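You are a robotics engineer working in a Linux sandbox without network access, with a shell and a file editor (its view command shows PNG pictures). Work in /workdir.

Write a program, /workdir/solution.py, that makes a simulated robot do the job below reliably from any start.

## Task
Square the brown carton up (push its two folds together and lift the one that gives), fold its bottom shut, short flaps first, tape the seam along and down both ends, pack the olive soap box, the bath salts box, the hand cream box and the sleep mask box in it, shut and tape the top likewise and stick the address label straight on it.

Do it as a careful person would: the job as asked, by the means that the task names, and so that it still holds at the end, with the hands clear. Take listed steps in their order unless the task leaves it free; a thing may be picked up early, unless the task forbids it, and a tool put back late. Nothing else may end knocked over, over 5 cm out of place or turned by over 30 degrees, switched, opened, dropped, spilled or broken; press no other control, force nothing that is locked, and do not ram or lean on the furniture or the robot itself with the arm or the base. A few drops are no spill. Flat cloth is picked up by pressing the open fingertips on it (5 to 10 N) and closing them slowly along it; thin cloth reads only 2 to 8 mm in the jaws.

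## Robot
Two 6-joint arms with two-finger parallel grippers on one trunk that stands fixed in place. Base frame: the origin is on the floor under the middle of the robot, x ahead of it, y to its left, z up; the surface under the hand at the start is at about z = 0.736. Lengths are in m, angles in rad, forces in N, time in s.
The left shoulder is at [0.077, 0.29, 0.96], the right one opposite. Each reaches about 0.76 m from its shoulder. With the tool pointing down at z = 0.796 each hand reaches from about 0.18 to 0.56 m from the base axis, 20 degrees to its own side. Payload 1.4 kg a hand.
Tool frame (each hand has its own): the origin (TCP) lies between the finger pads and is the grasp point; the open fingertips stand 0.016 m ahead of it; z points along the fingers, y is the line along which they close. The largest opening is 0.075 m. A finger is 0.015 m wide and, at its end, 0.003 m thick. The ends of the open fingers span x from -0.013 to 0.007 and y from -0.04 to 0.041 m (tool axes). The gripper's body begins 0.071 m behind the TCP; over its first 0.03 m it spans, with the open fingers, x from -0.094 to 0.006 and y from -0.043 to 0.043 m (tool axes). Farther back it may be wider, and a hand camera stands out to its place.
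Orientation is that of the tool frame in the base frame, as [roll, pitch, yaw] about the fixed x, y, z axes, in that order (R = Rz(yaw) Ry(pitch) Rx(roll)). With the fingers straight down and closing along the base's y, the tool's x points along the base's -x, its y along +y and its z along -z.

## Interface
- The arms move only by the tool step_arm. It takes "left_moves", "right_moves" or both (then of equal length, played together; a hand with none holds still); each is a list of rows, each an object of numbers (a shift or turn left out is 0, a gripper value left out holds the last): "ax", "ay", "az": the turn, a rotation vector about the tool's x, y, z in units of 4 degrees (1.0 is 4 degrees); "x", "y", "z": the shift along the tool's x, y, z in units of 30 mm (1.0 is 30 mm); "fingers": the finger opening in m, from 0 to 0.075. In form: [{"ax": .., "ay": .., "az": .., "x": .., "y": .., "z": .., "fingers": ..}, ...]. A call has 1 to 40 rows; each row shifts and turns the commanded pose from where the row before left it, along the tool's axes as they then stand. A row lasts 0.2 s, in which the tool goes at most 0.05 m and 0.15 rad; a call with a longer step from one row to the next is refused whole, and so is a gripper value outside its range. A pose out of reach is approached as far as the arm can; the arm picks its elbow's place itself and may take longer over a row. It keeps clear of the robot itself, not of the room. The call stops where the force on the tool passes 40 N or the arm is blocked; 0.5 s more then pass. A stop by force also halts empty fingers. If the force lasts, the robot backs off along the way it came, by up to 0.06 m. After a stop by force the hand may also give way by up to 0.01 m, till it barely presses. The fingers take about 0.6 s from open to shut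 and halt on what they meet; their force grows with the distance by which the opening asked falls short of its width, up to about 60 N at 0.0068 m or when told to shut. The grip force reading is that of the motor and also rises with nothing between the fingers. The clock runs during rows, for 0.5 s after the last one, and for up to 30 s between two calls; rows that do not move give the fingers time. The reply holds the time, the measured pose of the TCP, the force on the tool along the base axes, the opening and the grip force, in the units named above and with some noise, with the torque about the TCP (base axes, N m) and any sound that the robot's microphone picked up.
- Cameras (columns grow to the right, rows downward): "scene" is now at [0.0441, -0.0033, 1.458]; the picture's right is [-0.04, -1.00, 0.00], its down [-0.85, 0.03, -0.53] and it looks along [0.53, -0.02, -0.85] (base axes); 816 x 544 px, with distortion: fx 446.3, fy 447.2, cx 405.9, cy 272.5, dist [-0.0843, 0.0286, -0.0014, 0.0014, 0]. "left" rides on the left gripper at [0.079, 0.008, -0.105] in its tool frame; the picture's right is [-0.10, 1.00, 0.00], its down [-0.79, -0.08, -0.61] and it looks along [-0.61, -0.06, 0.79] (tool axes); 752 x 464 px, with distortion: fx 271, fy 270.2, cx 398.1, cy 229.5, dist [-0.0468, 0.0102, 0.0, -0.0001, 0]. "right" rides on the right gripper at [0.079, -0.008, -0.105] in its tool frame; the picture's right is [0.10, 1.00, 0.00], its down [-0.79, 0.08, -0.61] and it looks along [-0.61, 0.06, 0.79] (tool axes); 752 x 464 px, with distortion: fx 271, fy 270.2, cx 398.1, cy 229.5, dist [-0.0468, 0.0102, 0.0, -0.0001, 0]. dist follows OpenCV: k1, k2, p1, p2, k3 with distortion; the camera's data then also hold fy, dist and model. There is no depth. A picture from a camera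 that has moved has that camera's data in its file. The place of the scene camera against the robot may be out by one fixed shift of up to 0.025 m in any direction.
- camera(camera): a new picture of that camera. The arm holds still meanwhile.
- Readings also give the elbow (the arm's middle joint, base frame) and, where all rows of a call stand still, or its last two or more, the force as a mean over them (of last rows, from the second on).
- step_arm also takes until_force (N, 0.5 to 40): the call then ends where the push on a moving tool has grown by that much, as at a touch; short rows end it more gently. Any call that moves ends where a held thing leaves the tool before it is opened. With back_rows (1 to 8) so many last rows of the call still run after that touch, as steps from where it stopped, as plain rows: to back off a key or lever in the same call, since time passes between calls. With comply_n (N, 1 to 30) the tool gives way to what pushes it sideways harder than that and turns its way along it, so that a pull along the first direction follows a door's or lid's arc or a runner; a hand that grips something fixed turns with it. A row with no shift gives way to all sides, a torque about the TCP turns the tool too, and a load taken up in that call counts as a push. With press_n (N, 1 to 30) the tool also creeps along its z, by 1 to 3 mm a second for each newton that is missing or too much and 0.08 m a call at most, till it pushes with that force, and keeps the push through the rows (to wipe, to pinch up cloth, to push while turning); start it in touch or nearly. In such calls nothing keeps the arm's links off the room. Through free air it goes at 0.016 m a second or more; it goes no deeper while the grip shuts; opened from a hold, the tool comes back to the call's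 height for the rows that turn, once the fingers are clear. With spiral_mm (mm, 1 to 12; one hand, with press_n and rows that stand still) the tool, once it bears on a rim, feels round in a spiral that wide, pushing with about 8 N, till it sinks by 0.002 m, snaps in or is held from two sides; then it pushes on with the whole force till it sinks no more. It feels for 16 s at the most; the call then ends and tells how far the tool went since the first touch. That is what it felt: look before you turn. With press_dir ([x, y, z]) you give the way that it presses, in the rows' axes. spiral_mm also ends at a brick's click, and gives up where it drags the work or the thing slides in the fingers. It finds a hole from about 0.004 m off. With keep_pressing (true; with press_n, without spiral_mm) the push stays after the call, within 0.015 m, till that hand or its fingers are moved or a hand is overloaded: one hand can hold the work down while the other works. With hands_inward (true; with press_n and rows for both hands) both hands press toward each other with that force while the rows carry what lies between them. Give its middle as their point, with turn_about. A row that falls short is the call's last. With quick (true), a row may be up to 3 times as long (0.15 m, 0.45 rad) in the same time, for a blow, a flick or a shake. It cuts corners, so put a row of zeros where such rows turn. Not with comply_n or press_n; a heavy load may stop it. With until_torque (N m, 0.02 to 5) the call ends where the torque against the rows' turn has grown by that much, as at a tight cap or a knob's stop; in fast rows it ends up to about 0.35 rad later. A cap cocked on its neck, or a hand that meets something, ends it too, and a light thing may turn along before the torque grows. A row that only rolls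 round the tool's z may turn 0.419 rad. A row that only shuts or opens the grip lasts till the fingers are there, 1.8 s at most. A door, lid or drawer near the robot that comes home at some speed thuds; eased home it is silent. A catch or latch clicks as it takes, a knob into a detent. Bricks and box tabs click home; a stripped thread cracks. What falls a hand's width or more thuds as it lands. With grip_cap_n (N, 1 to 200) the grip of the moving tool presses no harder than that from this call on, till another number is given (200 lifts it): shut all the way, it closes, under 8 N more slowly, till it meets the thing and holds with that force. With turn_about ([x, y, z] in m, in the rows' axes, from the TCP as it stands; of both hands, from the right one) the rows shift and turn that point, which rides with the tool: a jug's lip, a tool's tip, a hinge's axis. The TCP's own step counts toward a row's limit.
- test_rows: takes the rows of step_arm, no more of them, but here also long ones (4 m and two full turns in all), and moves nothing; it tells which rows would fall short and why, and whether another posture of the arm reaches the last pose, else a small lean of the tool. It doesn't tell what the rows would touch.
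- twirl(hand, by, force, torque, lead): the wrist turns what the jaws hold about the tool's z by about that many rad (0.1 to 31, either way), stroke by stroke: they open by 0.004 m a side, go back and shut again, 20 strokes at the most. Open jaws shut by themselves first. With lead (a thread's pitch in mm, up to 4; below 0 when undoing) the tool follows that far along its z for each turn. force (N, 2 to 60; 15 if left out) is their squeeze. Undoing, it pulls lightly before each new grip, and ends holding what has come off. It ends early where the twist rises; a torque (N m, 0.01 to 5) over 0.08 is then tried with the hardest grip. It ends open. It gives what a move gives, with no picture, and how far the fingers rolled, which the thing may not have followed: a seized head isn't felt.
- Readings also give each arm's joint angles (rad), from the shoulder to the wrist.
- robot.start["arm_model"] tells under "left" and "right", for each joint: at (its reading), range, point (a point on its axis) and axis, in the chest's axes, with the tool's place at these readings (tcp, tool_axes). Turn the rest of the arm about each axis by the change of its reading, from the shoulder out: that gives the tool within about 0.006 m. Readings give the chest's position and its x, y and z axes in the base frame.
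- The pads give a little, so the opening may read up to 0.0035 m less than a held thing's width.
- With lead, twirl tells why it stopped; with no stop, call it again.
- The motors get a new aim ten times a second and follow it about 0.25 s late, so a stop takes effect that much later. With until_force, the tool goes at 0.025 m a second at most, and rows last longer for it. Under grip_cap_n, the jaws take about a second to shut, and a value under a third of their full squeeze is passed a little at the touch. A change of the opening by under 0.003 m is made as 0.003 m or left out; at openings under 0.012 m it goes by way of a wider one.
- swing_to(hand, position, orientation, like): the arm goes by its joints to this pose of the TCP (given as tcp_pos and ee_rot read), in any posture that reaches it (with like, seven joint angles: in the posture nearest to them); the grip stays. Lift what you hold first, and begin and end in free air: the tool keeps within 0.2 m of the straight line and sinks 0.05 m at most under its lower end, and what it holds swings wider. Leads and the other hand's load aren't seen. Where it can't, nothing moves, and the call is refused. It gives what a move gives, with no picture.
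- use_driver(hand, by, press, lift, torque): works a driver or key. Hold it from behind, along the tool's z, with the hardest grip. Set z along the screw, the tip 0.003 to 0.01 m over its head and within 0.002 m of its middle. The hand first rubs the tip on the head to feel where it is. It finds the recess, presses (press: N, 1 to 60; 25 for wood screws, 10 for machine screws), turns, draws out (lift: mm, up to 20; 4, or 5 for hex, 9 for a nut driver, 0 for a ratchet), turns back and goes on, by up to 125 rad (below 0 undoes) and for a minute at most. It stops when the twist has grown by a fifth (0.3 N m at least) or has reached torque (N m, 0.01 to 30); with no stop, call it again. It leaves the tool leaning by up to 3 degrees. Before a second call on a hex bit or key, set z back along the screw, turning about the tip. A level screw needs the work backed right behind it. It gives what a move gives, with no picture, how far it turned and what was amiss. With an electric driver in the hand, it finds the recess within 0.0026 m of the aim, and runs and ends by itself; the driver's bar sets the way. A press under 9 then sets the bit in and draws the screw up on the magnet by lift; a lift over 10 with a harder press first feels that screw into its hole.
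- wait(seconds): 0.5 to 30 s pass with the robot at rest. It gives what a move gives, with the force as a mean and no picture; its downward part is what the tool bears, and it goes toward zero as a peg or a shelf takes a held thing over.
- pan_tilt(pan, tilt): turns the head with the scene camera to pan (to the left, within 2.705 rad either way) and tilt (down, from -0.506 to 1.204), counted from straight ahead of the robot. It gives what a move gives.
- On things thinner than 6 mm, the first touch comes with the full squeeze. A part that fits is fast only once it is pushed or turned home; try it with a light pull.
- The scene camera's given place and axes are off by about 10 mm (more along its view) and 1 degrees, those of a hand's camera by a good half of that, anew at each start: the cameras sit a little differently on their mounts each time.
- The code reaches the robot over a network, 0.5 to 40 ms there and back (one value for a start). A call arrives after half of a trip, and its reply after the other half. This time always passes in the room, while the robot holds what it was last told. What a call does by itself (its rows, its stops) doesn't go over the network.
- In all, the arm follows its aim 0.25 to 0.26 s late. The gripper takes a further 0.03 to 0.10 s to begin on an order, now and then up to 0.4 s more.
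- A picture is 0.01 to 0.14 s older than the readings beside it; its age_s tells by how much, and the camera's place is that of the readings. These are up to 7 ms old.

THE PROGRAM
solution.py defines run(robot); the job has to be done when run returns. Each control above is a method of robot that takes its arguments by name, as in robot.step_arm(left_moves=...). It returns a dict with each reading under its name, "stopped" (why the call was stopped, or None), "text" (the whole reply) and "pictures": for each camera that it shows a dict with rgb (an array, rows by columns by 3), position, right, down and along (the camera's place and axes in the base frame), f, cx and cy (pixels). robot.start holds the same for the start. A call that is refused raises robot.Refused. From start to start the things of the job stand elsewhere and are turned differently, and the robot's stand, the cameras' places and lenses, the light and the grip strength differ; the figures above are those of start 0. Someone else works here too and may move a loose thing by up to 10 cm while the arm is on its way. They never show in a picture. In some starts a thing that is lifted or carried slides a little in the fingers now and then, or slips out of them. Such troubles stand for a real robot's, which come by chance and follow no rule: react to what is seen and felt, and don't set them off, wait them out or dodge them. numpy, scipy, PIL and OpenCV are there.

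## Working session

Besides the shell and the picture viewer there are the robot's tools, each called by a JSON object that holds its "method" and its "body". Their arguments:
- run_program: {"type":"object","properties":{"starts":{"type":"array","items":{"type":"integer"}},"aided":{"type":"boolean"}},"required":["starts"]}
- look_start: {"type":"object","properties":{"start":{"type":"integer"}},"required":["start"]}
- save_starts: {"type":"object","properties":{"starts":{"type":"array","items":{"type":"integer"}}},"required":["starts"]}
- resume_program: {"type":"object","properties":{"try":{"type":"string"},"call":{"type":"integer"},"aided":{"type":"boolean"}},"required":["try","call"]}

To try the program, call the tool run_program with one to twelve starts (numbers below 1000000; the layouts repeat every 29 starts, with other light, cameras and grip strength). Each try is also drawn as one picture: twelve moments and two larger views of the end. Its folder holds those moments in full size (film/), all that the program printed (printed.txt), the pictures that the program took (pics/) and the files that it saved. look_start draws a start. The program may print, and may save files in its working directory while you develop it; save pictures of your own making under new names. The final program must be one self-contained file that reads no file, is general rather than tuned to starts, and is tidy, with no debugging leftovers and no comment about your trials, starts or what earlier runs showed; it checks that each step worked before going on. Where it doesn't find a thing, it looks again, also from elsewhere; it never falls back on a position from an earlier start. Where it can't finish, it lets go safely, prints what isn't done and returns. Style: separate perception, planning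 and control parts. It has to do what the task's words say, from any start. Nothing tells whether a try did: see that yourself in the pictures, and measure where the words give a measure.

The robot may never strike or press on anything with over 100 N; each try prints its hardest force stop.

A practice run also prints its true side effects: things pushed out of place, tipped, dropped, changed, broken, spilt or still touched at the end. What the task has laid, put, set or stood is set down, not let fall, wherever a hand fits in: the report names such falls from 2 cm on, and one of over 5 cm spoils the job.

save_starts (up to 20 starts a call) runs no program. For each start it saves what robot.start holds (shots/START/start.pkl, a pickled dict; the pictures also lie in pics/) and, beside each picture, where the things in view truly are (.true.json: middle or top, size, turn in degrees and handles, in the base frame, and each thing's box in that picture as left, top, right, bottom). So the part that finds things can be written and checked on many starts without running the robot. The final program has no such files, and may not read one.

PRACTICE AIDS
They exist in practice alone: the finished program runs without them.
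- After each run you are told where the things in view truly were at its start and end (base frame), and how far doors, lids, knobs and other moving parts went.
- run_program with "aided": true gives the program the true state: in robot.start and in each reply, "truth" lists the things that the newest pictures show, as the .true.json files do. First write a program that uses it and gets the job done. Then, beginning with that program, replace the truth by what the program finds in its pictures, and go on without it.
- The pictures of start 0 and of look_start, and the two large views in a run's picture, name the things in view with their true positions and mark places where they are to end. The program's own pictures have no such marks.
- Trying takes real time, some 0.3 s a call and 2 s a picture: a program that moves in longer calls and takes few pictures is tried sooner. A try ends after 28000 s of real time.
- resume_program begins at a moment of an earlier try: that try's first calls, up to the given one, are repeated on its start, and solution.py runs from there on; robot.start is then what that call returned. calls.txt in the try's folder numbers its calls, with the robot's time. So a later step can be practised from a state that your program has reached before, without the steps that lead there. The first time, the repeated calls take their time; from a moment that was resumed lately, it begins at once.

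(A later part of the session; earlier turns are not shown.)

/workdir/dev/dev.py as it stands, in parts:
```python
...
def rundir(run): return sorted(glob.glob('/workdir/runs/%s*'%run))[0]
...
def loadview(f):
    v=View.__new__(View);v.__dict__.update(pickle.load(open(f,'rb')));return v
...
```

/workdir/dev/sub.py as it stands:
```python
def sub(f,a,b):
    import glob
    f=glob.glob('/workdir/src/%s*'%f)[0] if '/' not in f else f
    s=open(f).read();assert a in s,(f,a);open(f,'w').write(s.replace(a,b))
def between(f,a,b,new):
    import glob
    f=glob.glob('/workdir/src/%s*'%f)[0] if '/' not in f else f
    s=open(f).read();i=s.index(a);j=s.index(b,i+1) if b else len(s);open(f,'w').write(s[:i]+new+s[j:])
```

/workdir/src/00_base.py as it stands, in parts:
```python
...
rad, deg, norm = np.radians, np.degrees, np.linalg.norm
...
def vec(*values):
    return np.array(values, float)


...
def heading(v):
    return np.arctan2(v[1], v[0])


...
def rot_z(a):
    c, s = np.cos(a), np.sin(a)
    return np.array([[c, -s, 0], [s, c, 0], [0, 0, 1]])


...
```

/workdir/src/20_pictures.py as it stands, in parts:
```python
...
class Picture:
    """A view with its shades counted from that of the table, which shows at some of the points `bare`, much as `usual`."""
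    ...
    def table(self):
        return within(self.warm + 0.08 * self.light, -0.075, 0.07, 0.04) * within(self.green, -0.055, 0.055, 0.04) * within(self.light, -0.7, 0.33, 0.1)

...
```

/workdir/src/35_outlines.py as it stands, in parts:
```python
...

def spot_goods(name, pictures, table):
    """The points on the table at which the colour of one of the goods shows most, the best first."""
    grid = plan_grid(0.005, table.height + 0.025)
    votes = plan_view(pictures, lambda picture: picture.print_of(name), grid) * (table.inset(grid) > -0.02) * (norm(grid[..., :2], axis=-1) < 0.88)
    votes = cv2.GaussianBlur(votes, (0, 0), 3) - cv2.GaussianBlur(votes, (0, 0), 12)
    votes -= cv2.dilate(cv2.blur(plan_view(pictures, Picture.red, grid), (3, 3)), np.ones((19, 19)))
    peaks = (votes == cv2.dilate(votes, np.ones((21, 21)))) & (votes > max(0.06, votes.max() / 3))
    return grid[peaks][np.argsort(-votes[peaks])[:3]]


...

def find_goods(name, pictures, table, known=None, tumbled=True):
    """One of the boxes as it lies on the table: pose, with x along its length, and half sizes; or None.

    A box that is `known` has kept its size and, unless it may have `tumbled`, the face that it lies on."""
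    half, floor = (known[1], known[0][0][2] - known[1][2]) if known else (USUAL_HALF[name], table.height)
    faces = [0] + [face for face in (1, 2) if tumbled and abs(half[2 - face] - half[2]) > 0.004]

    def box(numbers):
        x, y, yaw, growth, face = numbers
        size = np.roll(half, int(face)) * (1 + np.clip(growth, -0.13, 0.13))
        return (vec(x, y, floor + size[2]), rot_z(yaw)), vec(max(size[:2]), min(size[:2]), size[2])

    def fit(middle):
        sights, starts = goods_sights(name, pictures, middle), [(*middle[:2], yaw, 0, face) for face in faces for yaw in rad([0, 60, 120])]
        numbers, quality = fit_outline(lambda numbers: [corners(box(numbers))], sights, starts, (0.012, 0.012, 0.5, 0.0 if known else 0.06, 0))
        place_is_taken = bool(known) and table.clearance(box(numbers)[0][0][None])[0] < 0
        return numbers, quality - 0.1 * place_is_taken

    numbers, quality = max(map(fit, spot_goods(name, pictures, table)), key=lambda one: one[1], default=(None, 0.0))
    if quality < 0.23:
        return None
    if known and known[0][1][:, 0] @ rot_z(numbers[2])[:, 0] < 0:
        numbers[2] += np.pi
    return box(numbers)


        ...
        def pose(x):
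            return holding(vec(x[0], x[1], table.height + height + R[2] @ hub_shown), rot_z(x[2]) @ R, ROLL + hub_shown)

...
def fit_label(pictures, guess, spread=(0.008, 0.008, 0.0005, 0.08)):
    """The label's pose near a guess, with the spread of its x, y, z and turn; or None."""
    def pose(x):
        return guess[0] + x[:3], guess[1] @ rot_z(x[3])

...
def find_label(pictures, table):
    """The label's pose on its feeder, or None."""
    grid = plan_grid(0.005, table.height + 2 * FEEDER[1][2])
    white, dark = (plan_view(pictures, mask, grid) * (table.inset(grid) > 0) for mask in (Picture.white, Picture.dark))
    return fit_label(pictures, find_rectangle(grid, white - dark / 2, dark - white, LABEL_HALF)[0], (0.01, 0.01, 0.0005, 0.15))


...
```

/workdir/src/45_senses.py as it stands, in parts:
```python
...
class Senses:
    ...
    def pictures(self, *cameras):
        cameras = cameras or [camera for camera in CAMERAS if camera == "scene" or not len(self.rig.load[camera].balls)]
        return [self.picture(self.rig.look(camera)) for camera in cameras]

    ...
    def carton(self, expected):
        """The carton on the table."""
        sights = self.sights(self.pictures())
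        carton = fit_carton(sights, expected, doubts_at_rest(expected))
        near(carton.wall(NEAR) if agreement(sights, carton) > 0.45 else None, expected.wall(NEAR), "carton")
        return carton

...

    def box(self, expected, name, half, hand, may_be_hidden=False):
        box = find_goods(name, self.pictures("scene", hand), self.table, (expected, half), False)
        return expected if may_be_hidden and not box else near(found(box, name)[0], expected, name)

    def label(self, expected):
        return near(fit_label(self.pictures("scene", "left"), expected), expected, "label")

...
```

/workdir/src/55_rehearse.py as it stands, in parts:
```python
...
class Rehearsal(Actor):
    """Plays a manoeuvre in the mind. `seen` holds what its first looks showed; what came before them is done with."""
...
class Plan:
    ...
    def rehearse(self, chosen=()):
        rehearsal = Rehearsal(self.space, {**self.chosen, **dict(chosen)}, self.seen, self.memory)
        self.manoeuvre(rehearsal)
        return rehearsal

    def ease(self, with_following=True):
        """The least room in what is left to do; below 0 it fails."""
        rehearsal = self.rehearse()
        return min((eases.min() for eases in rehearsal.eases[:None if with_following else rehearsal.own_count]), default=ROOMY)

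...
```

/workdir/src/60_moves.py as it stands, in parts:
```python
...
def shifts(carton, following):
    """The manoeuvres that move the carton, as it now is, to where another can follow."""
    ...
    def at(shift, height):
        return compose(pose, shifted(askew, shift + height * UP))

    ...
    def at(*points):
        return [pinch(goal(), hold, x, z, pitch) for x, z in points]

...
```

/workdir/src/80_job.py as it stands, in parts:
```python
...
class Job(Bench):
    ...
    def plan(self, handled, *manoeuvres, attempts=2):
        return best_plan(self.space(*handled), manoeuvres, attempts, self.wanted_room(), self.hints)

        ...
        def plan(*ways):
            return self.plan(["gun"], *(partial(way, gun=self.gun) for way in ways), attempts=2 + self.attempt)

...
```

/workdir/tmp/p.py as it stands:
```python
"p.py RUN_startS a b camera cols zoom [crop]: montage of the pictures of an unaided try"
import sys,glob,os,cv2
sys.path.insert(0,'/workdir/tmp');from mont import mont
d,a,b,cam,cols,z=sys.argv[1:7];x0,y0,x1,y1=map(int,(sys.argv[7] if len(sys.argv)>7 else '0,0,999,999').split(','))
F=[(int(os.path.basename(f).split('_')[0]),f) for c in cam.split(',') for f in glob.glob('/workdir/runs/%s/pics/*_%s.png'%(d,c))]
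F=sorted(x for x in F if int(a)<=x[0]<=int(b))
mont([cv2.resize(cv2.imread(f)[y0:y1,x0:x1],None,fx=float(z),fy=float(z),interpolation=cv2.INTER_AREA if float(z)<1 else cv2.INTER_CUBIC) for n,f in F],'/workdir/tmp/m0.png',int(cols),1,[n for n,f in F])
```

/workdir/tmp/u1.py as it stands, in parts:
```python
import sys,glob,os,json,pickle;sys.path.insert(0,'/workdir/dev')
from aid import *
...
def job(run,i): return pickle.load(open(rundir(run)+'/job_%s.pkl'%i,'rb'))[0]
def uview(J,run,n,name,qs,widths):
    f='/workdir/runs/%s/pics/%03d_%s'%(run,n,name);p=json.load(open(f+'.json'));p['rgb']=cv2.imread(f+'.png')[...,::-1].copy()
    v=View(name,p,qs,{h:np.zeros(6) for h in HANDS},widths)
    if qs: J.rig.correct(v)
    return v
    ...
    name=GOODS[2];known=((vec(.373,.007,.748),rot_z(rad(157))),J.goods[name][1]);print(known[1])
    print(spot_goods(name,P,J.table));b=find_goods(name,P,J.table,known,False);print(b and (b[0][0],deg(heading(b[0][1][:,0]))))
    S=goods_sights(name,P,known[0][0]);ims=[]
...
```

View /workdir/tmp/m0.png

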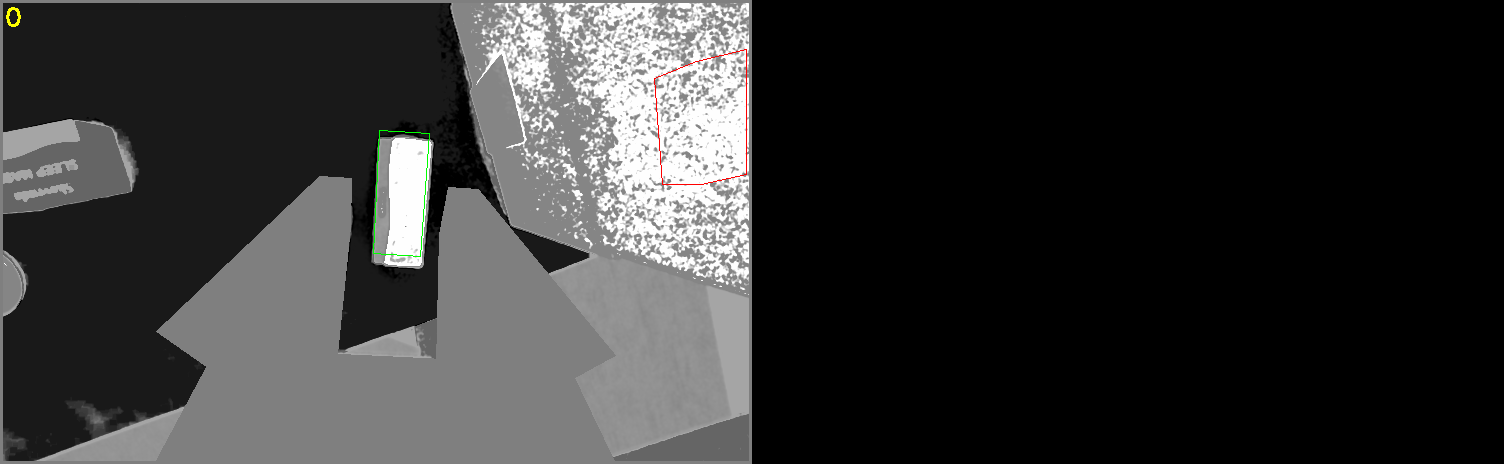

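```bash
cd /workdir && cat > tmp/e.py <<'E'
import sys;sys.path.insert(0,'/workdir/dev')
from sub import *
sub('35','''def spot_goods(name, pictures, table):
    """The points on the table at which the colour of one of the goods shows most, the best first."""''','''def spot_goods(name, pictures, table, about=None):
    """The points on the table, or only those about one point, at which the colour of one of the goods shows most, the best first."""''')
sub('35','''    peaks = (votes == cv2.dilate(votes, np.ones((21, 21)))) & (votes > max(0.06, votes.max() / 3))
    return grid[peaks][np.argsort(-votes[peaks])[:3]]''','''    votes *= (votes == cv2.dilate(votes, np.ones((21, 21)))) if about is None else norm((grid - about)[..., :2], axis=-1) < 0.04
    peaks = votes > max(0.06, votes.max() / 3)
    return grid[peaks][np.argsort(-votes[peaks])[:3 if about is None else 1]]''')
sub('35','known=None, tumbled=True):','known=None, tumbled=True, about=None):')
sub('35','map(fit, spot_goods(name, pictures, table))','map(fit, spot_goods(name, pictures, table, about))')
sub('45','''    def box(self, expected, name, half, hand, may_be_hidden=False):
        box = find_goods(name, self.pictures("scene", hand), self.table, (expected, half), False)
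''','''    def box(self, expected, name, half, hand, may_be_hidden=False):
        """One of the goods, from close by. It is sought first where it should be: shaded board may have its colour."""
        find = partial(find_goods, name, self.pictures("scene", hand), self.table, (expected, half), False)
        box = find(about=expected[0]) or find()
''')
E
python3 tmp/e.py; sed -i 's/b=find_goods(name,P,J.table,known,False)/b=find_goods(name,P,J.table,known,False,known[0][0])/' tmp/u1.py; python3 tmp/u1.py; awk '/^def slide/,/^# ---- Squar/' src/60_moves.py | head -70; ls -d runs/1[012]*_start{1017,147,118,89,60,1046} 2>/dev/null; awk '/^def best_plan/,/^# ====/' src/55_rehearse.py | head -30
```

```text
[0.0407 0.0163 0.0144]
[[ 0.33   -0.205   0.7578]
 [ 0.375   0.      0.7578]
 [ 0.435  -0.1     0.7578]]
(array([0.3682, 0.0076, 0.748 ]), np.float64(157.711488994808))
def slide(do, box, way, points, look, force=4):
    """Slide a box through some poses under closed fingertips, which press on these points of its top, given as shares of its size."""
    pose, points = box[0], {hand: vec(*point, 1.0) * box[1] for hand, point in points.items()}
    R = {hand: tool(do.choose(-110, -15 - 45 * SIDE[hand], 80), do.choose(0, 20, 42), do.choose(-90, 0, 90)) for hand in points}

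    def tips(pose, lift, force, before=None):
        do.among([(pose, box[1])])
        drag = {hand: 0.4 * level(place(pose, points[hand]) - place(before, points[hand]) + 1e-6) if before else 0 * UP for hand in points}
        return {hand: pushing(touching(pose, points[hand] + lift * UP, R[hand]), force * (drag[hand] - UP)) for hand in points}

    do.mind(*(0.05 * (R[hand][2, 0] + 0.4 * abs(R[hand][2, 1]) + 0.25) for hand in points))   # the tips' camera side is slippery
    do.travel(0.0, **tips(pose, 0.025, 0))
    look()
    for share in (0, 1):
        do.move(0.012, **tips(pose, 0, share * force))
    for before, pose in zip([pose] + way, way):
        do.move(0.012, **tips(before, 0, force, blend(before, pose, -0.1)))
        do.move(0.012, **tips(pose, 0, force, before))
    for lift in (0, 0.03):
        do.move(0.012, **tips(pose, lift, 0))


def slide_carton(do, carton, box, way):
    points = {hand: (-SIDE[hand] * do.choose(0.2, 0.65, 0.85), do.choose(-0.7, 0.0, 0.7)) for hand in HANDS}
    slide(do, box, way, points, partial(do.see, "carton", carton))


# ---- Squaring the carton up
runs/103_start118
runs/104_start118
runs/105_start118
runs/108_start147
runs/109_start147
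runs/119_start1017
def best_plan(space, manoeuvres, attempts=1, wanted=TIGHT, hints=()):
    """The plan for one of some manoeuvres that has room enough, else for that with the most. Hints are earlier choices."""
    plans = [max((Plan(space, manoeuvre, chosen) for chosen in ({}, hints)), key=lambda plan: min(plan.ease(), wanted)) for manoeuvre in manoeuvres]
    if not plans:
        raise Unfinished("there is no room for it")
    for attempt, plan in itertools.product(range(attempts), sorted(plans, key=lambda plan: -min(plan.ease(), -ROOMY))):
        if (HOPELESS if attempt else -np.inf) < plan.ease() < ROOMY:
            plan.improve(attempt)
        if plan.ease() > wanted:
            return plan
    return max(plans, key=Plan.ease)
```

```bash
cd /workdir && python3 - <<'E'
import glob,os
F=sorted((int(os.path.basename(f).split('_')[0]),os.path.basename(f).split('_')[1][0]) for f in glob.glob('runs/129_start321/pics/*.png'))
print(' '.join('%d%s'%x for x in F[-105:-50]))
E
sed -n '/^class Plan/,/^def best_plan/p' src/55_rehearse.py; grep -n "def rest" -A12 src/80_job.py | cut -d- -f2-
```

```text
563s 564l 581s 582l 583r 588s 589r 599s 600l 610s 611l 612r 616s 617l 618r 625s 626l 627r 632s 633l 634r 647s 648l 649r 653s 654l 655r 673s 674l 675r 689s 690l 691r 695s 696r 702s 703l 704r 708s 709l 712s 713l 752s 753l 754r 755s 756l 757r 762s 763l 764r 777s 778l 779r 783s
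class Plan:
    """A manoeuvre with the choices that give it the most room."""

    def __init__(self, space, manoeuvre, chosen=()):
        self.space, self.manoeuvre, self.chosen, self.seen, self.memory = space, manoeuvre, dict(chosen), [], {}

    def within(self, space):
        """The same plan among other things."""
        return Plan(space, self.manoeuvre, self.chosen)

    def varied(self, seed):
        """The plan with its choices changed a little at random, if that leaves it room."""
        rng, keys = np.random.default_rng(seed), self.rehearse().free
        others = (Plan(self.space, self.manoeuvre, {
            key: np.clip(rng.normal(self.chosen.get(key, key[1]), share * (key[2] - key[0])), key[0], key[2]) for key in keys})
            for share in np.linspace(0.25, 0.05, 20))
        least = min(self.ease(), TIGHT)
        return next((other for other in others if other.ease() >= least), self)

    def hints(self):
        """The choices as the manoeuvre that follows asks for them."""
        return {**self.chosen, **{(*key[:-1], key[-1] - 1): value for key, value in self.chosen.items() if key[-1]}}

    def rehearse(self, chosen=()):
        rehearsal = Rehearsal(self.space, {**self.chosen, **dict(chosen)}, self.seen, self.memory)
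        self.manoeuvre(rehearsal)
        return rehearsal

    def ease(self, with_following=True):
        """The least room in what is left to do; below 0 it fails."""
        rehearsal = self.rehearse()
        return min((eases.min() for eases in rehearsal.eases[:None if with_following else rehearsal.own_count]), default=ROOMY)

    def improve(self, attempt=0, rounds=25):
        """Improve the choices that are still open: from those so far; in later attempts after a leap in one, or in all at random."""
        keys = self.rehearse().free
        if not keys:
            return
        low, usual, high = np.array(keys)[:, :3].T

        def shortfalls(z):
            x = low + (z - 1) * (high - low)
            rehearsal = self.rehearse(zip(keys, x))
            eases, own = np.concatenate(rehearsal.eases), sum(map(len, rehearsal.eases[:rehearsal.own_count]))
            lacks = (np.maximum(ROOMY - eases, 0) + 4 * np.maximum(TIGHT - eases, 0)) / ROOMY
            return np.r_[lacks[:own], 3 * np.arcsinh(lacks[own:] / 3), (x - usual) / (high - low)]

        now = 1 + np.clip((vec(*(self.chosen.get(key, key[1]) for key in keys)) - low) / (high - low), 0.01, 0.99)
        start, before = np.clip(now + np.random.default_rng(attempt).normal(0, 0.25 * min(attempt, 1), len(keys)), 1.01, 1.99), shortfalls(now)
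        if attempt % 2:
            leaps = [np.where(one, end, now) for one in np.eye(len(keys)) for end in (1.1, 1.9)]
            start = min(leaps, key=lambda z: shortfalls(z) ** 2 @ np.where(before > 1, 1, 0.05))
        fit = least_squares(shortfalls, start, bounds=(1, 2), diff_step=0.003, ftol=0.01, xtol=0.001, max_nfev=rounds)
        if 2 * fit.cost < before @ before:
            self.chosen.update(zip(keys, low + (fit.x - 1) * (high - low)))
        self.memory.clear()


def best_plan(space, manoeuvres, attempts=1, wanted=TIGHT, hints=()):
35:    def rest(self):
        for hand in HANDS:
            go(self.rig, self.table, self.things("carton") + self.carton.panels(), hand, self.rig.arm[hand].joints(WATCH[hand]), 0.0)

    def tour(self, hand, *stops):
        """Views by a hand's camera from some lists of joint angles."""
        views = []
        for pending in stops:
            while pending:
                goal = pending.pop(int(np.abs(pending - self.rig.joints(hand)).sum(1).argmin()))
                with suppress(Unfinished):
                    go(self.rig, self.table, self.things(), hand, goal, margins=[0.05])
                    views.append(self.rig.look(hand))
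```

```bash
cd /workdir && python3 - <<'E'
import glob,os
F=sorted((int(os.path.basename(f).split('_')[0]),os.path.basename(f).split('_')[1][0]) for f in glob.glob('runs/129_start321/pics/*.png'))
print(' '.join('%d%s'%x for x in F[-52:]))
E
awk '/^def shifts/,/^class /' src/80_job.py | head -30; awk '/^def shift_shut/,/^def [a-z_]*\(.*XX/' src/60_moves.py | head -22; rm -f tmp/m0.png; python3 tmp/p.py 129_start321 755 805 scene 3 0.55
```

```text
779r 783s 784l 795s 797s 798r 799s 800r 801s 802r 803s 804r 805s 806r 807s 808r 809s 810r 811s 812r 813s 814r 815s 816r 817s 818r 819s 820r 821s 822r 823s 824r 825s 826r 827s 828r 829s 830r 831s 832r 833s 834r 835s 836r 837s 838r 839s 840r 844s 845r 853s 854r
def shift_shut(do, carton, following):
    """Slide the carton, whose upper end is shut, to where a manoeuvre can follow."""
    goal = spot(do, carton.pose[0][2], -115, -80, -35)
    way = [blend(carton.pose, goal, t)[:2] for t in (1 / 3, 2 / 3, 1)]
    for pose in way:
        do.fit_in(pose, CARTON_BALLS, FEET)
    slide_carton(do, carton, (carton.pose, vec(END, SHORT / 2 + BOARD, TOP)), way)
    do.ahead(following, carton.at(goal))
    return carton.at(goal)


def shift_open(do, carton, following, wall):
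    """Take the open carton by the flap of a wall, and draw it to where a manoeuvre can follow."""
    hand = "left" if wall in (LEFT, NEAR) else "right"
    own = vec(do.choose(-0.42, -0.1, 0.3) * (LONG, SHORT)[wall % 2], 0.0, FLAP - 0.018), tool(0, do.choose(-35, 15, 75), 180 * (wall >= FAR))

    def grip(carton):
        return compose(carton.flap(wall), own)

    do.among(carton.panels())
    do.travel(0.04, **{hand: backed(grip(carton), 0.06)})
    carton = do.see("carton", carton)
```

View /workdir/tmp/m0.png

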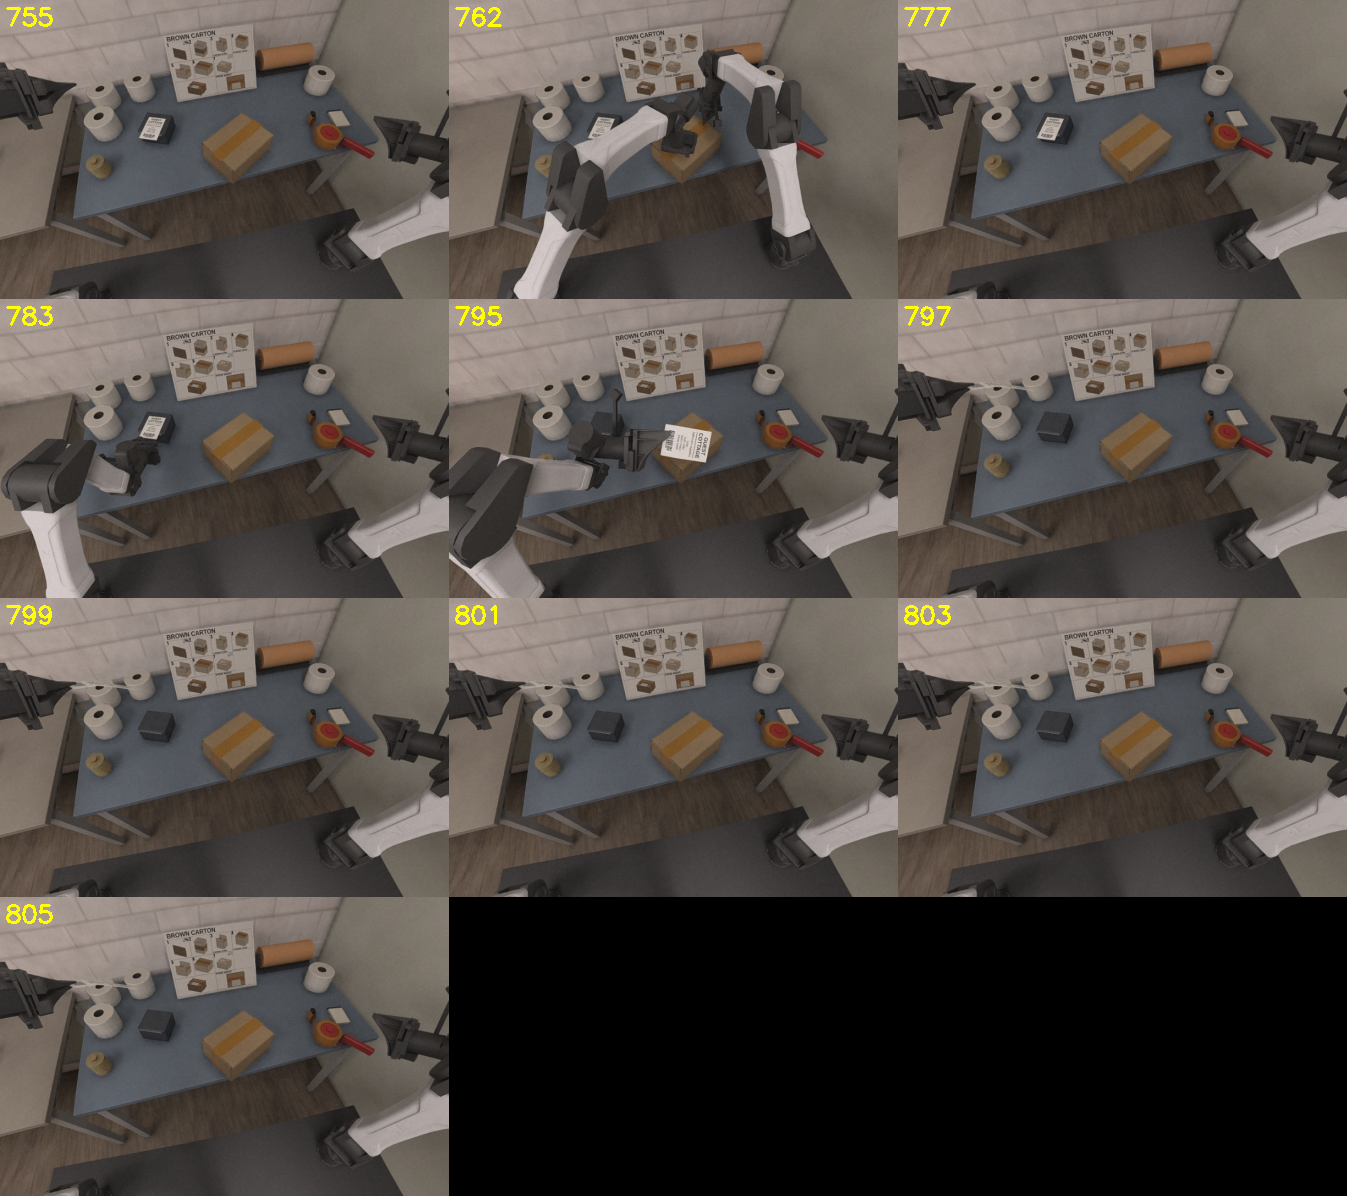

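```bash
cd /workdir && grep -n "^def shifts" -A14 src/*.py | cut -d- -f3-; sed -n '/^class Rehearsal/,/def move/p' src/55_rehearse.py; cat > tmp/u2.py <<'E'
import sys;sys.path.insert(0,'/workdir/tmp')
from u1 import *
import time
for run in ('119_start1017','108_start147'):
  J=job(run,9);print(run,J.carton.pose[0],deg(heading(J.carton.pose[1][:,0])))
  R=rot_z(rad(-59));c=J.carton.at((vec(.565,-.113,J.carton.pose[0][2])-R@(0,.084,0),R));J.carton=c;print(c.pose[0]);J.hints=()
  p=J.plan(['carton','label'],partial(take_label,carton=c,label=J.label),attempts=3);h=p.manoeuvre(Rehearsal(p.space,p.chosen,[],{}));print('take',p.ease(),p.ease(False),h)
  for a in (-25,-15,0,15,25):
    t=time.time();print(a,[round(1000*J.plan(['carton'],partial(m,carton=c,hold=(a,h[1])),attempts=3).ease(),1) for m in (show_label,lay_label)],round(time.time()-t))
E
python3 tmp/u2.py
```

```text
src/60_moves.py:634:def shifts(carton, following):
    """The manoeuvres that move the carton, as it now is, to where another can follow."""
    if not carton.stands():
        ways = [shift_flat] if carton.angle < rad(17) else []
    elif carton.shut(UPPER):
        ways = [shift_shut]
    else:
        ways = [partial(shift_open, wall=wall) for wall in range(4) if carton.flaps[UPPER, wall] < rad(62 if wall in SIDES else 30)]
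    return [partial(way, carton=carton, following=following) for way in ways]


# ---- Packing

GENTLE = 14

class Rehearsal(Actor):
    """Plays a manoeuvre in the mind. `seen` holds what its first looks showed; what came before them is done with."""

    def __init__(self, space, chosen, seen, memory):
        super().__init__(chosen)
        self.space, self.seen, self.memory = space, list(seen), memory
        self.free, self.eases, self.own_count = [], [], None
        self.poses, self.widths, self.loads = dict(space.poses), dict(space.widths), dict(space.load)
        self.among([])

    def key(self, bounds):
        key = super().key(bounds)
        self.free += [key] * (not self.seen)
        return key

    def among(self, boxes):
        self.work = stacked(list(boxes) or TRUNK)
        self.work_key = hash(b"".join(part.tobytes() for part in self.work))

    def see(self, sense, expected, *details):
        return self.seen.pop(0) if self.seen else expected

    def ahead(self, manoeuvre, *arguments):
        self.own_count, self.stage = self.own_count or len(self.eases), self.stage + 1
        self.rest(*HANDS)
        manoeuvre(self, *arguments)

    def room(self, hand, pose):
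        """The room of an arm at a pose in several respects, and its posture there."""
        width, load, push = self.widths[hand], self.loads[hand], push_of(pose)
        key = hand, width, self.work_key, hash(b"".join(part.tobytes() for part in (*pose, load.balls)))
        if key not in self.memory:
            arm, held = self.space.arm[hand], len(load.balls)
            q = arm.joints(pose)
            (centres, radii), told = posture = self.space.posture(hand, q, width, load, push)
            margins = arm.margins(pose, arm.strain(q, load, push) if push.any() else 0.0)
            allowed = np.full(len(radii), ROOMY - TIGHT)
            allowed[:held + 2 * len(FINGER_BALLS)] = [ROOMY] * held + 2 * [1.0 if z > -0.02 else ROOMY for z in FINGER_BALLS[:, 2]]
            gaps = (self.space.clearance(centres, radii), self.space.guard_room(hand, *told),
                    (centres[:, 2] - radii + allowed).min() - self.space.table.height, (box_gaps(self.work, centres) - radii + allowed).min())
            self.memory[key] = np.append(0.1 * margins, gaps), posture
        return self.memory[key]

    def reach(self, poses, parts=1):
        """Note the least room on the way to some poses, tried at so many points."""
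        eases = []
        for part in range(0 if self.seen else parts, 0, -1):
            now = {hand: pose if part == parts else blend(self.poses[hand], pose, part / parts) for hand, pose in poses.items()}
            rooms = {hand: self.room(hand, pose) for hand, pose in {**self.poses, **now}.items()}
            eases.append(np.concatenate([rooms[hand][0] for hand in poses] + [[arms_apart(rooms["left"][1], rooms["right"][1])]]))
        self.eases += [np.min(eases, 0)] if eases else []
        self.poses.update(poses)

    def mind(self, *eases):
        self.eases += [] if self.seen else [vec(*eases)]

    def fit_in(self, pose, balls, feet=()):
        pose = above(pose, self.space.table.height + 0.02 - pose[0][2]) if len(feet) else pose
        self.mind(self.space.clearance(place(pose, balls[:, :3]), balls[:, 3], sideways=len(feet) > 0),
                  *self.space.table.inset(place(pose, np.reshape(feet, (-1, 3)))))

    def travel(self, fingers=None, **poses):
        for hand, pose in poses.items():
            self.widths[hand] = self.widths[hand] if fingers is None else fingers
            self.reach({hand: pose})

    def rest(self, *hands):
        for hand in hands:
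            self.poses[hand], self.widths[hand] = WATCH[hand], 0.0

    def move(self, step, fingers=None, hold=0, steer=(), settle=(), within=0.0, **ways):
119_start1017 [ 0.5048 -0.1705  0.789 ] -56.846123159837
[ 0.493  -0.1563  0.789 ]
take -0.008341763764859511 0.008518699604778536 (np.float64(-15.465482691414914), np.float64(0.01458275257212589))
-25 [np.float64(11.1), np.float64(-6.1)] 1
-15 [np.float64(10.8), np.float64(-5.9)] 1
0 [np.float64(10.4), np.float64(-7.5)] 1
15 [np.float64(10.4), np.float64(-9.0)] 1
25 [np.float64(3.9), np.float64(-11.1)] 1
108_start147 [ 0.4979 -0.1825  0.7908] -51.856977505644196
[ 0.493  -0.1563  0.7908]
take -0.009565289924701693 0.008761705136426257 (np.float64(7.0400298272179), np.float64(0.013831749282197062))
-25 [np.float64(11.1), np.float64(-5.9)] 1
-15 [np.float64(10.2), np.float64(-6.1)] 1
0 [np.float64(10.4), np.float64(-7.3)] 1
15 [np.float64(10.2), np.float64(-8.5)] 1
25 [np.float64(10.1), np.float64(-10.7)] 1
```

```bash
cd /workdir && awk '/^def fit_label/,/^# ====/' src/35_outlines.py | head -40; cat > tmp/u2.py <<'E'
import sys;sys.path.insert(0,'/workdir/tmp')
from u1 import *
from dev import loadview
J=job('119_start1017',9)
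R=rot_z(rad(-59));c=J.carton.at((vec(.565,-.113,J.carton.pose[0][2])-R@(0,.084,0),R));c0=J.carton;J.carton=c;J.hints=()
def why(p):
    print(round(1000*p.ease(),1),[(i,int(e.argmin()),round(1000*e.min())) for i,e in enumerate(p.rehearse().eases) if e.min()<0.003],[(k[:3],round(float(v),3)) for k,v in p.chosen.items()][-8:])
why(J.plan(['carton'],partial(lay_label,carton=c,hold=(0,0.014)),attempts=3))
why(J.plan(['carton'],partial(lay_label,carton=c0,hold=(0,0.014)),attempts=3))
p=J.plan(['carton','label'],*shifts(c,partial(take_label,label=J.label)),attempts=3);why(p);g=p.manoeuvre(Rehearsal(p.space,p.chosen,[],{}));print(g.pose[0],deg(heading(g.pose[1][:,0])))
run='129_start321'
V=[loadview(f) for f in sorted(glob.glob(rundir('119_start1017')+'/view_*.pkl'))[-3:]];qs=V[-1].q
P=[Picture(uview(J,run,n,c,qs,{'left':0,'right':0}),J.table.bare) for n,c in((801,'scene'),(802,'right'))]
print(J.label[0],fit_label(P,J.label),find_label(P,J.table))
E
python3 tmp/u2.py; grep -n "def margins" -A8 src/00_base.py | cut -d- -f2-
```

```text
def fit_label(pictures, guess, spread=(0.008, 0.008, 0.0005, 0.08)):
    """The label's pose near a guess, with the spread of its x, y, z and turn; or None."""
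    def pose(x):
        return guess[0] + x[:3], guess[1] @ rot_z(x[3])

    sights = [(picture, 2 * cv2.morphologyEx(picture.white(), cv2.MORPH_CLOSE, np.ones((11, 11))) - 1, [0])
              for picture in facing(pictures, guess[0], 4)]
    x, quality = fit_outline(lambda x: [corners((pose(x), LABEL_HALF))], sights, [np.zeros(4)], spread, 0.002)
    return pose(x) if quality > 0.4 else None


def find_label(pictures, table):
    """The label's pose on its feeder, or None."""
    grid = plan_grid(0.005, table.height + 2 * FEEDER[1][2])
    white, dark = (plan_view(pictures, mask, grid) * (table.inset(grid) > 0) for mask in (Picture.white, Picture.dark))
    return fit_label(pictures, find_rectangle(grid, white - dark / 2, dark - white, LABEL_HALF)[0], (0.01, 0.01, 0.0005, 0.15))


def find_flat_carton(picture, table):
    """The flat carton's rough pose, or None: on the table under its middle, x from the fold beside the upper short wall."""
    grid = plan_grid(0.005, table.height + 0.01)
    pixels = picture.view.project(grid)
    board = sample(picture.board() * within(picture.light, -0.6, 0.4, 0.2), pixels) * (table.inset(grid) > -0.02) * (norm(grid[..., :2], axis=-1) < 0.88)
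    board = np.where(sample(picture.open, pixels) > 0.5, board, 0.3)
    (middle, R), score = find_rectangle(grid, board, -board, FLAT_HALF)

    def slit_light(pose):
        lines = [[(x, y, 0.012) for y in np.arange(0.06, 0.115, 0.004)] for x in (SHORT - LONG) / 2 + np.arange(-0.016, 0.017, 0.001)]
        return sum(sample(picture.light, picture.view.project(place(pose, lines * vec(1, s, 1)))).mean(1).min() for s in (-1, 1))

    return min(((middle - 0.01 * UP, rot_z(half) @ R) for half in (0, np.pi)), key=slit_light) if score > 0.45 else None
-7.6 [(0, 3, -8), (1, 11, -1), (12, 11, 1)] [((52, 60, 66), 64.045), ((-22, 0, 22), -22.0), ((5, 25, 45), 23.802)]
-19.1 [(0, 3, -19), (1, 11, -13), (11, 11, -9), (12, 11, -14)] [((52, 60, 66), 65.993), ((-22, 0, 22), -21.643), ((5, 25, 45), 13.692)]
9.0 [] [((0, 20, 42), 9.074), ((-90, 0, 90), 43.515), ((-25, 0, 25), 12.776), ((-0.015, 0.0, 0.015), -0.001), ((52, 65, 75), 65.0), ((52, 60, 66), 60.795), ((-22, 0, 22), -1.37), ((5, 25, 45), 29.599)]
[ 0.4901 -0.1537  0.789 ] -82.44531604714336
[0.6445 0.1738 0.8126] (array([0.6599, 0.3564, 0.8137]), array([[ 0.8599,  0.5105,  0.    ],
       [-0.5105,  0.8599,  0.    ],
       [ 0.    ,  0.    ,  1.    ]])) (array([ 0.9216, -0.3168,  0.8151]), array([[ 0.9454, -0.3259,  0.    ],
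       [ 0.3259,  0.9454,  0.    ],
       [ 0.    ,  0.    ,  1.    ]]))
299:    def margins(self, pose, strain=0.0):
        """How far each joint is from its limits and the arm from being stretched, in rad; below 0 is beyond.

        The limits hold for the commands, and also for the links themselves, which start at the nominal shoulder."""
        (q, short), (links, links_short) = self.inverse(pose), NOMINAL[self.hand].inverse(pose)
        angles, spare = np.array([q + strain - self.offset, links]), -max(short, links_short) - 0.004
        return np.append(np.minimum(angles - JOINT_MIN, JOINT_MAX - angles).min(0) - SHUNNED, 10 * spare + np.clip(20 * spare, -0.08, 0))

    def slack(self, pose):
```

```bash
cd /workdir; grep -n "def fit_label" -A32 src/35_outlines.py; grep -n "def find_all" -A62 src/80_job.py
```

```text
166:def fit_label(pictures, guess, spread=(0.008, 0.008, 0.0005, 0.08)):
167-    """The label's pose near a guess, with the spread of its x, y, z and turn; or None."""
168-    def pose(x):
169-        return guess[0] + x[:3], guess[1] @ rot_z(x[3])
170-
171-    sights = [(picture, 2 * cv2.morphologyEx(picture.white(), cv2.MORPH_CLOSE, np.ones((11, 11))) - 1, [0])
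172-              for picture in facing(pictures, guess[0], 4)]
173-    x, quality = fit_outline(lambda x: [corners((pose(x), LABEL_HALF))], sights, [np.zeros(4)], spread, 0.002)
174-    return pose(x) if quality > 0.4 else None
175-
176-
177-def find_label(pictures, table):
178-    """The label's pose on its feeder, or None."""
179-    grid = plan_grid(0.005, table.height + 2 * FEEDER[1][2])
180-    white, dark = (plan_view(pictures, mask, grid) * (table.inset(grid) > 0) for mask in (Picture.white, Picture.dark))
181-    return fit_label(pictures, find_rectangle(grid, white - dark / 2, dark - white, LABEL_HALF)[0], (0.01, 0.01, 0.0005, 0.15))
182-
183-
184-def find_flat_carton(picture, table):
185-    """The flat carton's rough pose, or None: on the table under its middle, x from the fold beside the upper short wall."""
186-    grid = plan_grid(0.005, table.height + 0.01)
187-    pixels = picture.view.project(grid)
188-    board = sample(picture.board() * within(picture.light, -0.6, 0.4, 0.2), pixels) * (table.inset(grid) > -0.02) * (norm(grid[..., :2], axis=-1) < 0.88)
189-    board = np.where(sample(picture.open, pixels) > 0.5, board, 0.3)
190-    (middle, R), score = find_rectangle(grid, board, -board, FLAT_HALF)
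191-
192-    def slit_light(pose):
193-        lines = [[(x, y, 0.012) for y in np.arange(0.06, 0.115, 0.004)] for x in (SHORT - LONG) / 2 + np.arange(-0.016, 0.017, 0.001)]
194-        return sum(sample(picture.light, picture.view.project(place(pose, lines * vec(1, s, 1)))).mean(1).min() for s in (-1, 1))
195-
196-    return min(((middle - 0.01 * UP, rot_z(half) @ R) for half in (0, np.pi)), key=slit_light) if score > 0.45 else None
118:    def find_all(self):
119-        """Find the things anew: any of them may have been moved."""
120-        self.find_carton(self.carton)
121-        self.find_gun(self.gun)
122-        for name, (pose, _) in list(self.goods.items()):
123-            self.find_box(name, pose)
124-        if not self.label_hold or fit_label(self.senses.pictures(), self.label):
125-            self.label, self.label_hold = self.find("label", partial(find_label, table=self.table), [self.label[0]]), None
126-
127-
128-def merit(plan, wanted):
129-    """0 for a plan with the room wanted, and less by what it lacks; what is to follow may have a little less."""
130-    return min(plan.ease(with_following=False) - wanted, 0) + min(plan.ease() - wanted + TIGHT, 0)
131-
132-
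133-def both_ways(box):
134-    return [((box[0][0], box[0][1] @ rot_z(half)), box[1]) for half in (0, np.pi)]
135-
136-
137-class Job(Bench):
138-    """The steps of the job. Each goes on from how the things are, and raises Unfinished unless it sees that it is done."""
139-
140-    attempt, hints = 0, ()
141-
142-    # ---- Planning and making room
143-
144-    def wanted_room(self):
145-        return TIGHT * (0.6 + self.attempt % 2)
146-
147-    def plan(self, handled, *manoeuvres, attempts=2):
148-        return best_plan(self.space(*handled), manoeuvres, attempts, self.wanted_room(), self.hints)
149-
150-    def perform(self, plan):
151-        if plan.ease(with_following=False) < -TIGHT * (1 + self.attempt / 2):
152-            raise Unfinished("the arms have no room for it")
153-        plan = plan.varied(self.attempt) if self.attempt in (3, 5, 6) else plan
154-        do, self.hints = Performance(self.rig, self.senses, plan), plan.hints()
155-        try:
156-            return plan.manoeuvre(do)
157-        except Unfinished:
158-            do.let_go()
159-            raise
160-
161-    def arrange(self, handled, *groups):
162-        """A plan from the first of some groups of manoeuvres that has room enough, for which the goods and the gun are moved if need be."""
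163-        loose, options = tuple(name for name in ("gun", *self.goods) if name not in handled), []
164-        for manoeuvres, ignored in itertools.product(filter(None, groups), dict.fromkeys([(), tuple(self.goods), loose])):
165-            plan = self.plan([*handled, *ignored], *manoeuvres, attempts=3 + self.attempt)
166-            options.append((merit(plan, self.wanted_room()) - TIGHT / 3 * len(options), plan, ignored))
167-            if max(option[0] for option in options) >= -TIGHT / 3 * len(options):
168-                break
169-        _, plan, ignored = max(options, key=lambda option: option[0])
170-
171-        def ease_with(boxes):
172-            return plan.within(Space(self.rig, self.table, plan.space.things + boxes)).ease() - min(plan.ease(), TIGHT)
173-
174-        for name in ignored:
175-            if ease_with(within_frame(self.gun, GUN_BOXES) if name == "gun" else [self.goods[name]]) < -0.001:
176-                (self.lay_gun_ready if name == "gun" else partial(self.lay_box_aside, name))(
177-                    lambda boxes: ease_with([(pose, half + 0.01) for pose, half in boxes]) > -0.001)
178-        return plan.within(self.space(*handled))
179-
180-    def work_on_carton(self, manoeuvre, *handled, most_shifts=1):
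```

```bash
cd /workdir; grep -n "def work_on_carton" -A75 src/80_job.py; grep -n "take_label\|lay_label" src/*.py
```

```text
180:    def work_on_carton(self, manoeuvre, *handled, most_shifts=1):
181-        """Perform a manoeuvre on the carton, after shifting that to a better place if need be."""
182-        for shifts_left in range(most_shifts, -1, -1):
183-            direct = partial(manoeuvre, carton=self.carton)
184-            plan = self.arrange(["carton", *handled], [direct], shifts_left and shifts(self.carton, manoeuvre))
185-            if plan.manoeuvre is direct:
186-                return self.perform(plan)
187-            self.find_carton(self.perform(plan))
188-
189-    def work_on_gun(self, *manoeuvres):
190-        """Perform one of some manoeuvres on the gun, after bringing that to a better place if need be."""
191-        manoeuvres = [partial(manoeuvre, yaw=yaw) for yaw in (0, 180) for manoeuvre in manoeuvres]
192-
193-        def plan(*ways):
194-            return self.plan(["gun"], *(partial(way, gun=self.gun) for way in ways), attempts=2 + self.attempt)
195-
196-        for shifts_left in (2, 1, 0):
197-            best = direct = plan(*manoeuvres)
198-            for shifting in ([partial(shift_gun, yaw=yaw, following=one) for yaw in (0, 180) for one in (manoeuvres[0], manoeuvres[-1])],
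199-                             [partial(draw_gun, yaw=yaw) for yaw in (0, 180)]):
200-                if shifts_left and best.ease() < -TIGHT / 2:
201-                    best = max(best, plan(*shifting), key=Plan.ease)
202-            self.find_gun(self.perform(best))
203-            if best is direct:
204-                return
205-
206-    def right_gun(self):
207-        """Lay the gun on its plate again, if it has fallen otherwise."""
208-        if on_edge(self.gun):
209-            self.find_gun(self.perform(self.plan(["gun"], *(partial(tip_gun, gun=self.gun, side=side) for side in (-1, 1)))))
210-        if on_edge(self.gun):
211-            raise Unfinished("the tape gun stands on its edge")
212-        if self.gun[1][2, 2] < 0:
213-            self.work_on_gun(right_gun)
214-
215-    def move_gun(self, *goals):
216-        self.work_on_gun(*(partial(move_gun, goal=goal) for goal in goals))
217-
218-    def ease_of_taking(self, gun):
219-        return Plan(self.space("gun", "carton"), partial(lift_gun, gun=gun)).ease()
220-
221-    def lay_gun_ready(self, harmless=lambda boxes: True):
222-        """Lay the gun out of the way and, if it can be, so that it can be taken for taping."""
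223-        def places(wish):
224-            return self.space("gun").free_places(wish, (0.06, 0.06, 0.3), GUN_BALLS, GUN_FEET, 0.012)
225-
226-        ready = (gun for gun in places((vec(0.46, -0.58, self.gun[0][2]), rot_z(rad(40))))
227-                 if all(self.ease_of_taking(swung(gun, gun[0], yaw * UP)) > TIGHT for yaw in (-0.08, 0.08)))
228-        goals = (gun for gun in itertools.chain(ready, places(self.gun)) if harmless(within_frame(gun, GUN_BOXES)))
229-        self.move_gun(*itertools.islice(goals, 5))
230-
231-    def neighbours(self, name):
232-        return [box for other, box in self.goods.items() if other != name]
233-
234-    def lay_box(self, name, wish, suits):
235-        """Lay one of the goods near a point, in a place for which suits(box) holds."""
236-        def takings():
237-            return [dict(hand=hand, name=name, box=box) for box in both_ways(self.goods[name]) for hand in self.hands_for(box[0][0])]
238-
239-        def moving():
240-            return self.plan(["carton", *self.goods], *(partial(move_box, **taking, goal=goal, around=self.carton.panels() + self.neighbours(name))
241-                                                        for pair in goals for taking in takings() for goal, _ in pair), attempts=1)
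242-
243-        (middle, _), half = self.goods[name]
244-        places = (pose for spread, margin in (((0.08, 0.08, 2.0), 0.02), ((0.08, 0.2, 2.0), 0.012), ((0.1, 0.5, 2.0), 0.01)) for pose in
245-                  self.space(name).free_places((vec(*wish, middle[2]), np.eye(3)), spread, filling(half, 0.012), CORNERS[::2] * half, margin))
246-        goals = list(itertools.islice((both_ways((pose, half)) for pose in places if any(map(suits, both_ways((pose, half))))), 4))
247-        plan = moving()
248-        if plan.ease() < 0:
249-            drawing = self.plan([name], *(partial(draw_box, **taking) for taking in takings()), attempts=3)
250-            if drawing.ease() > plan.ease():
251-                self.find_box(name, self.perform(drawing))
252-                plan = moving()
253-        self.find_box(name, self.perform(plan))
254-
255-    def lay_box_aside(self, name, harmless):
src/60_moves.py:766:def take_label(do, carton, label):
src/60_moves.py:787:    do.ahead(lay_label, carton, hold)
src/60_moves.py:814:def lay_label(do, carton, hold):
src/80_job.py:344:            self.label_hold = self.work_on_carton(partial(take_label, label=self.label), "label")
src/80_job.py:347:            self.work_on_carton(partial(lay_label, hold=hold), most_shifts=0)
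```

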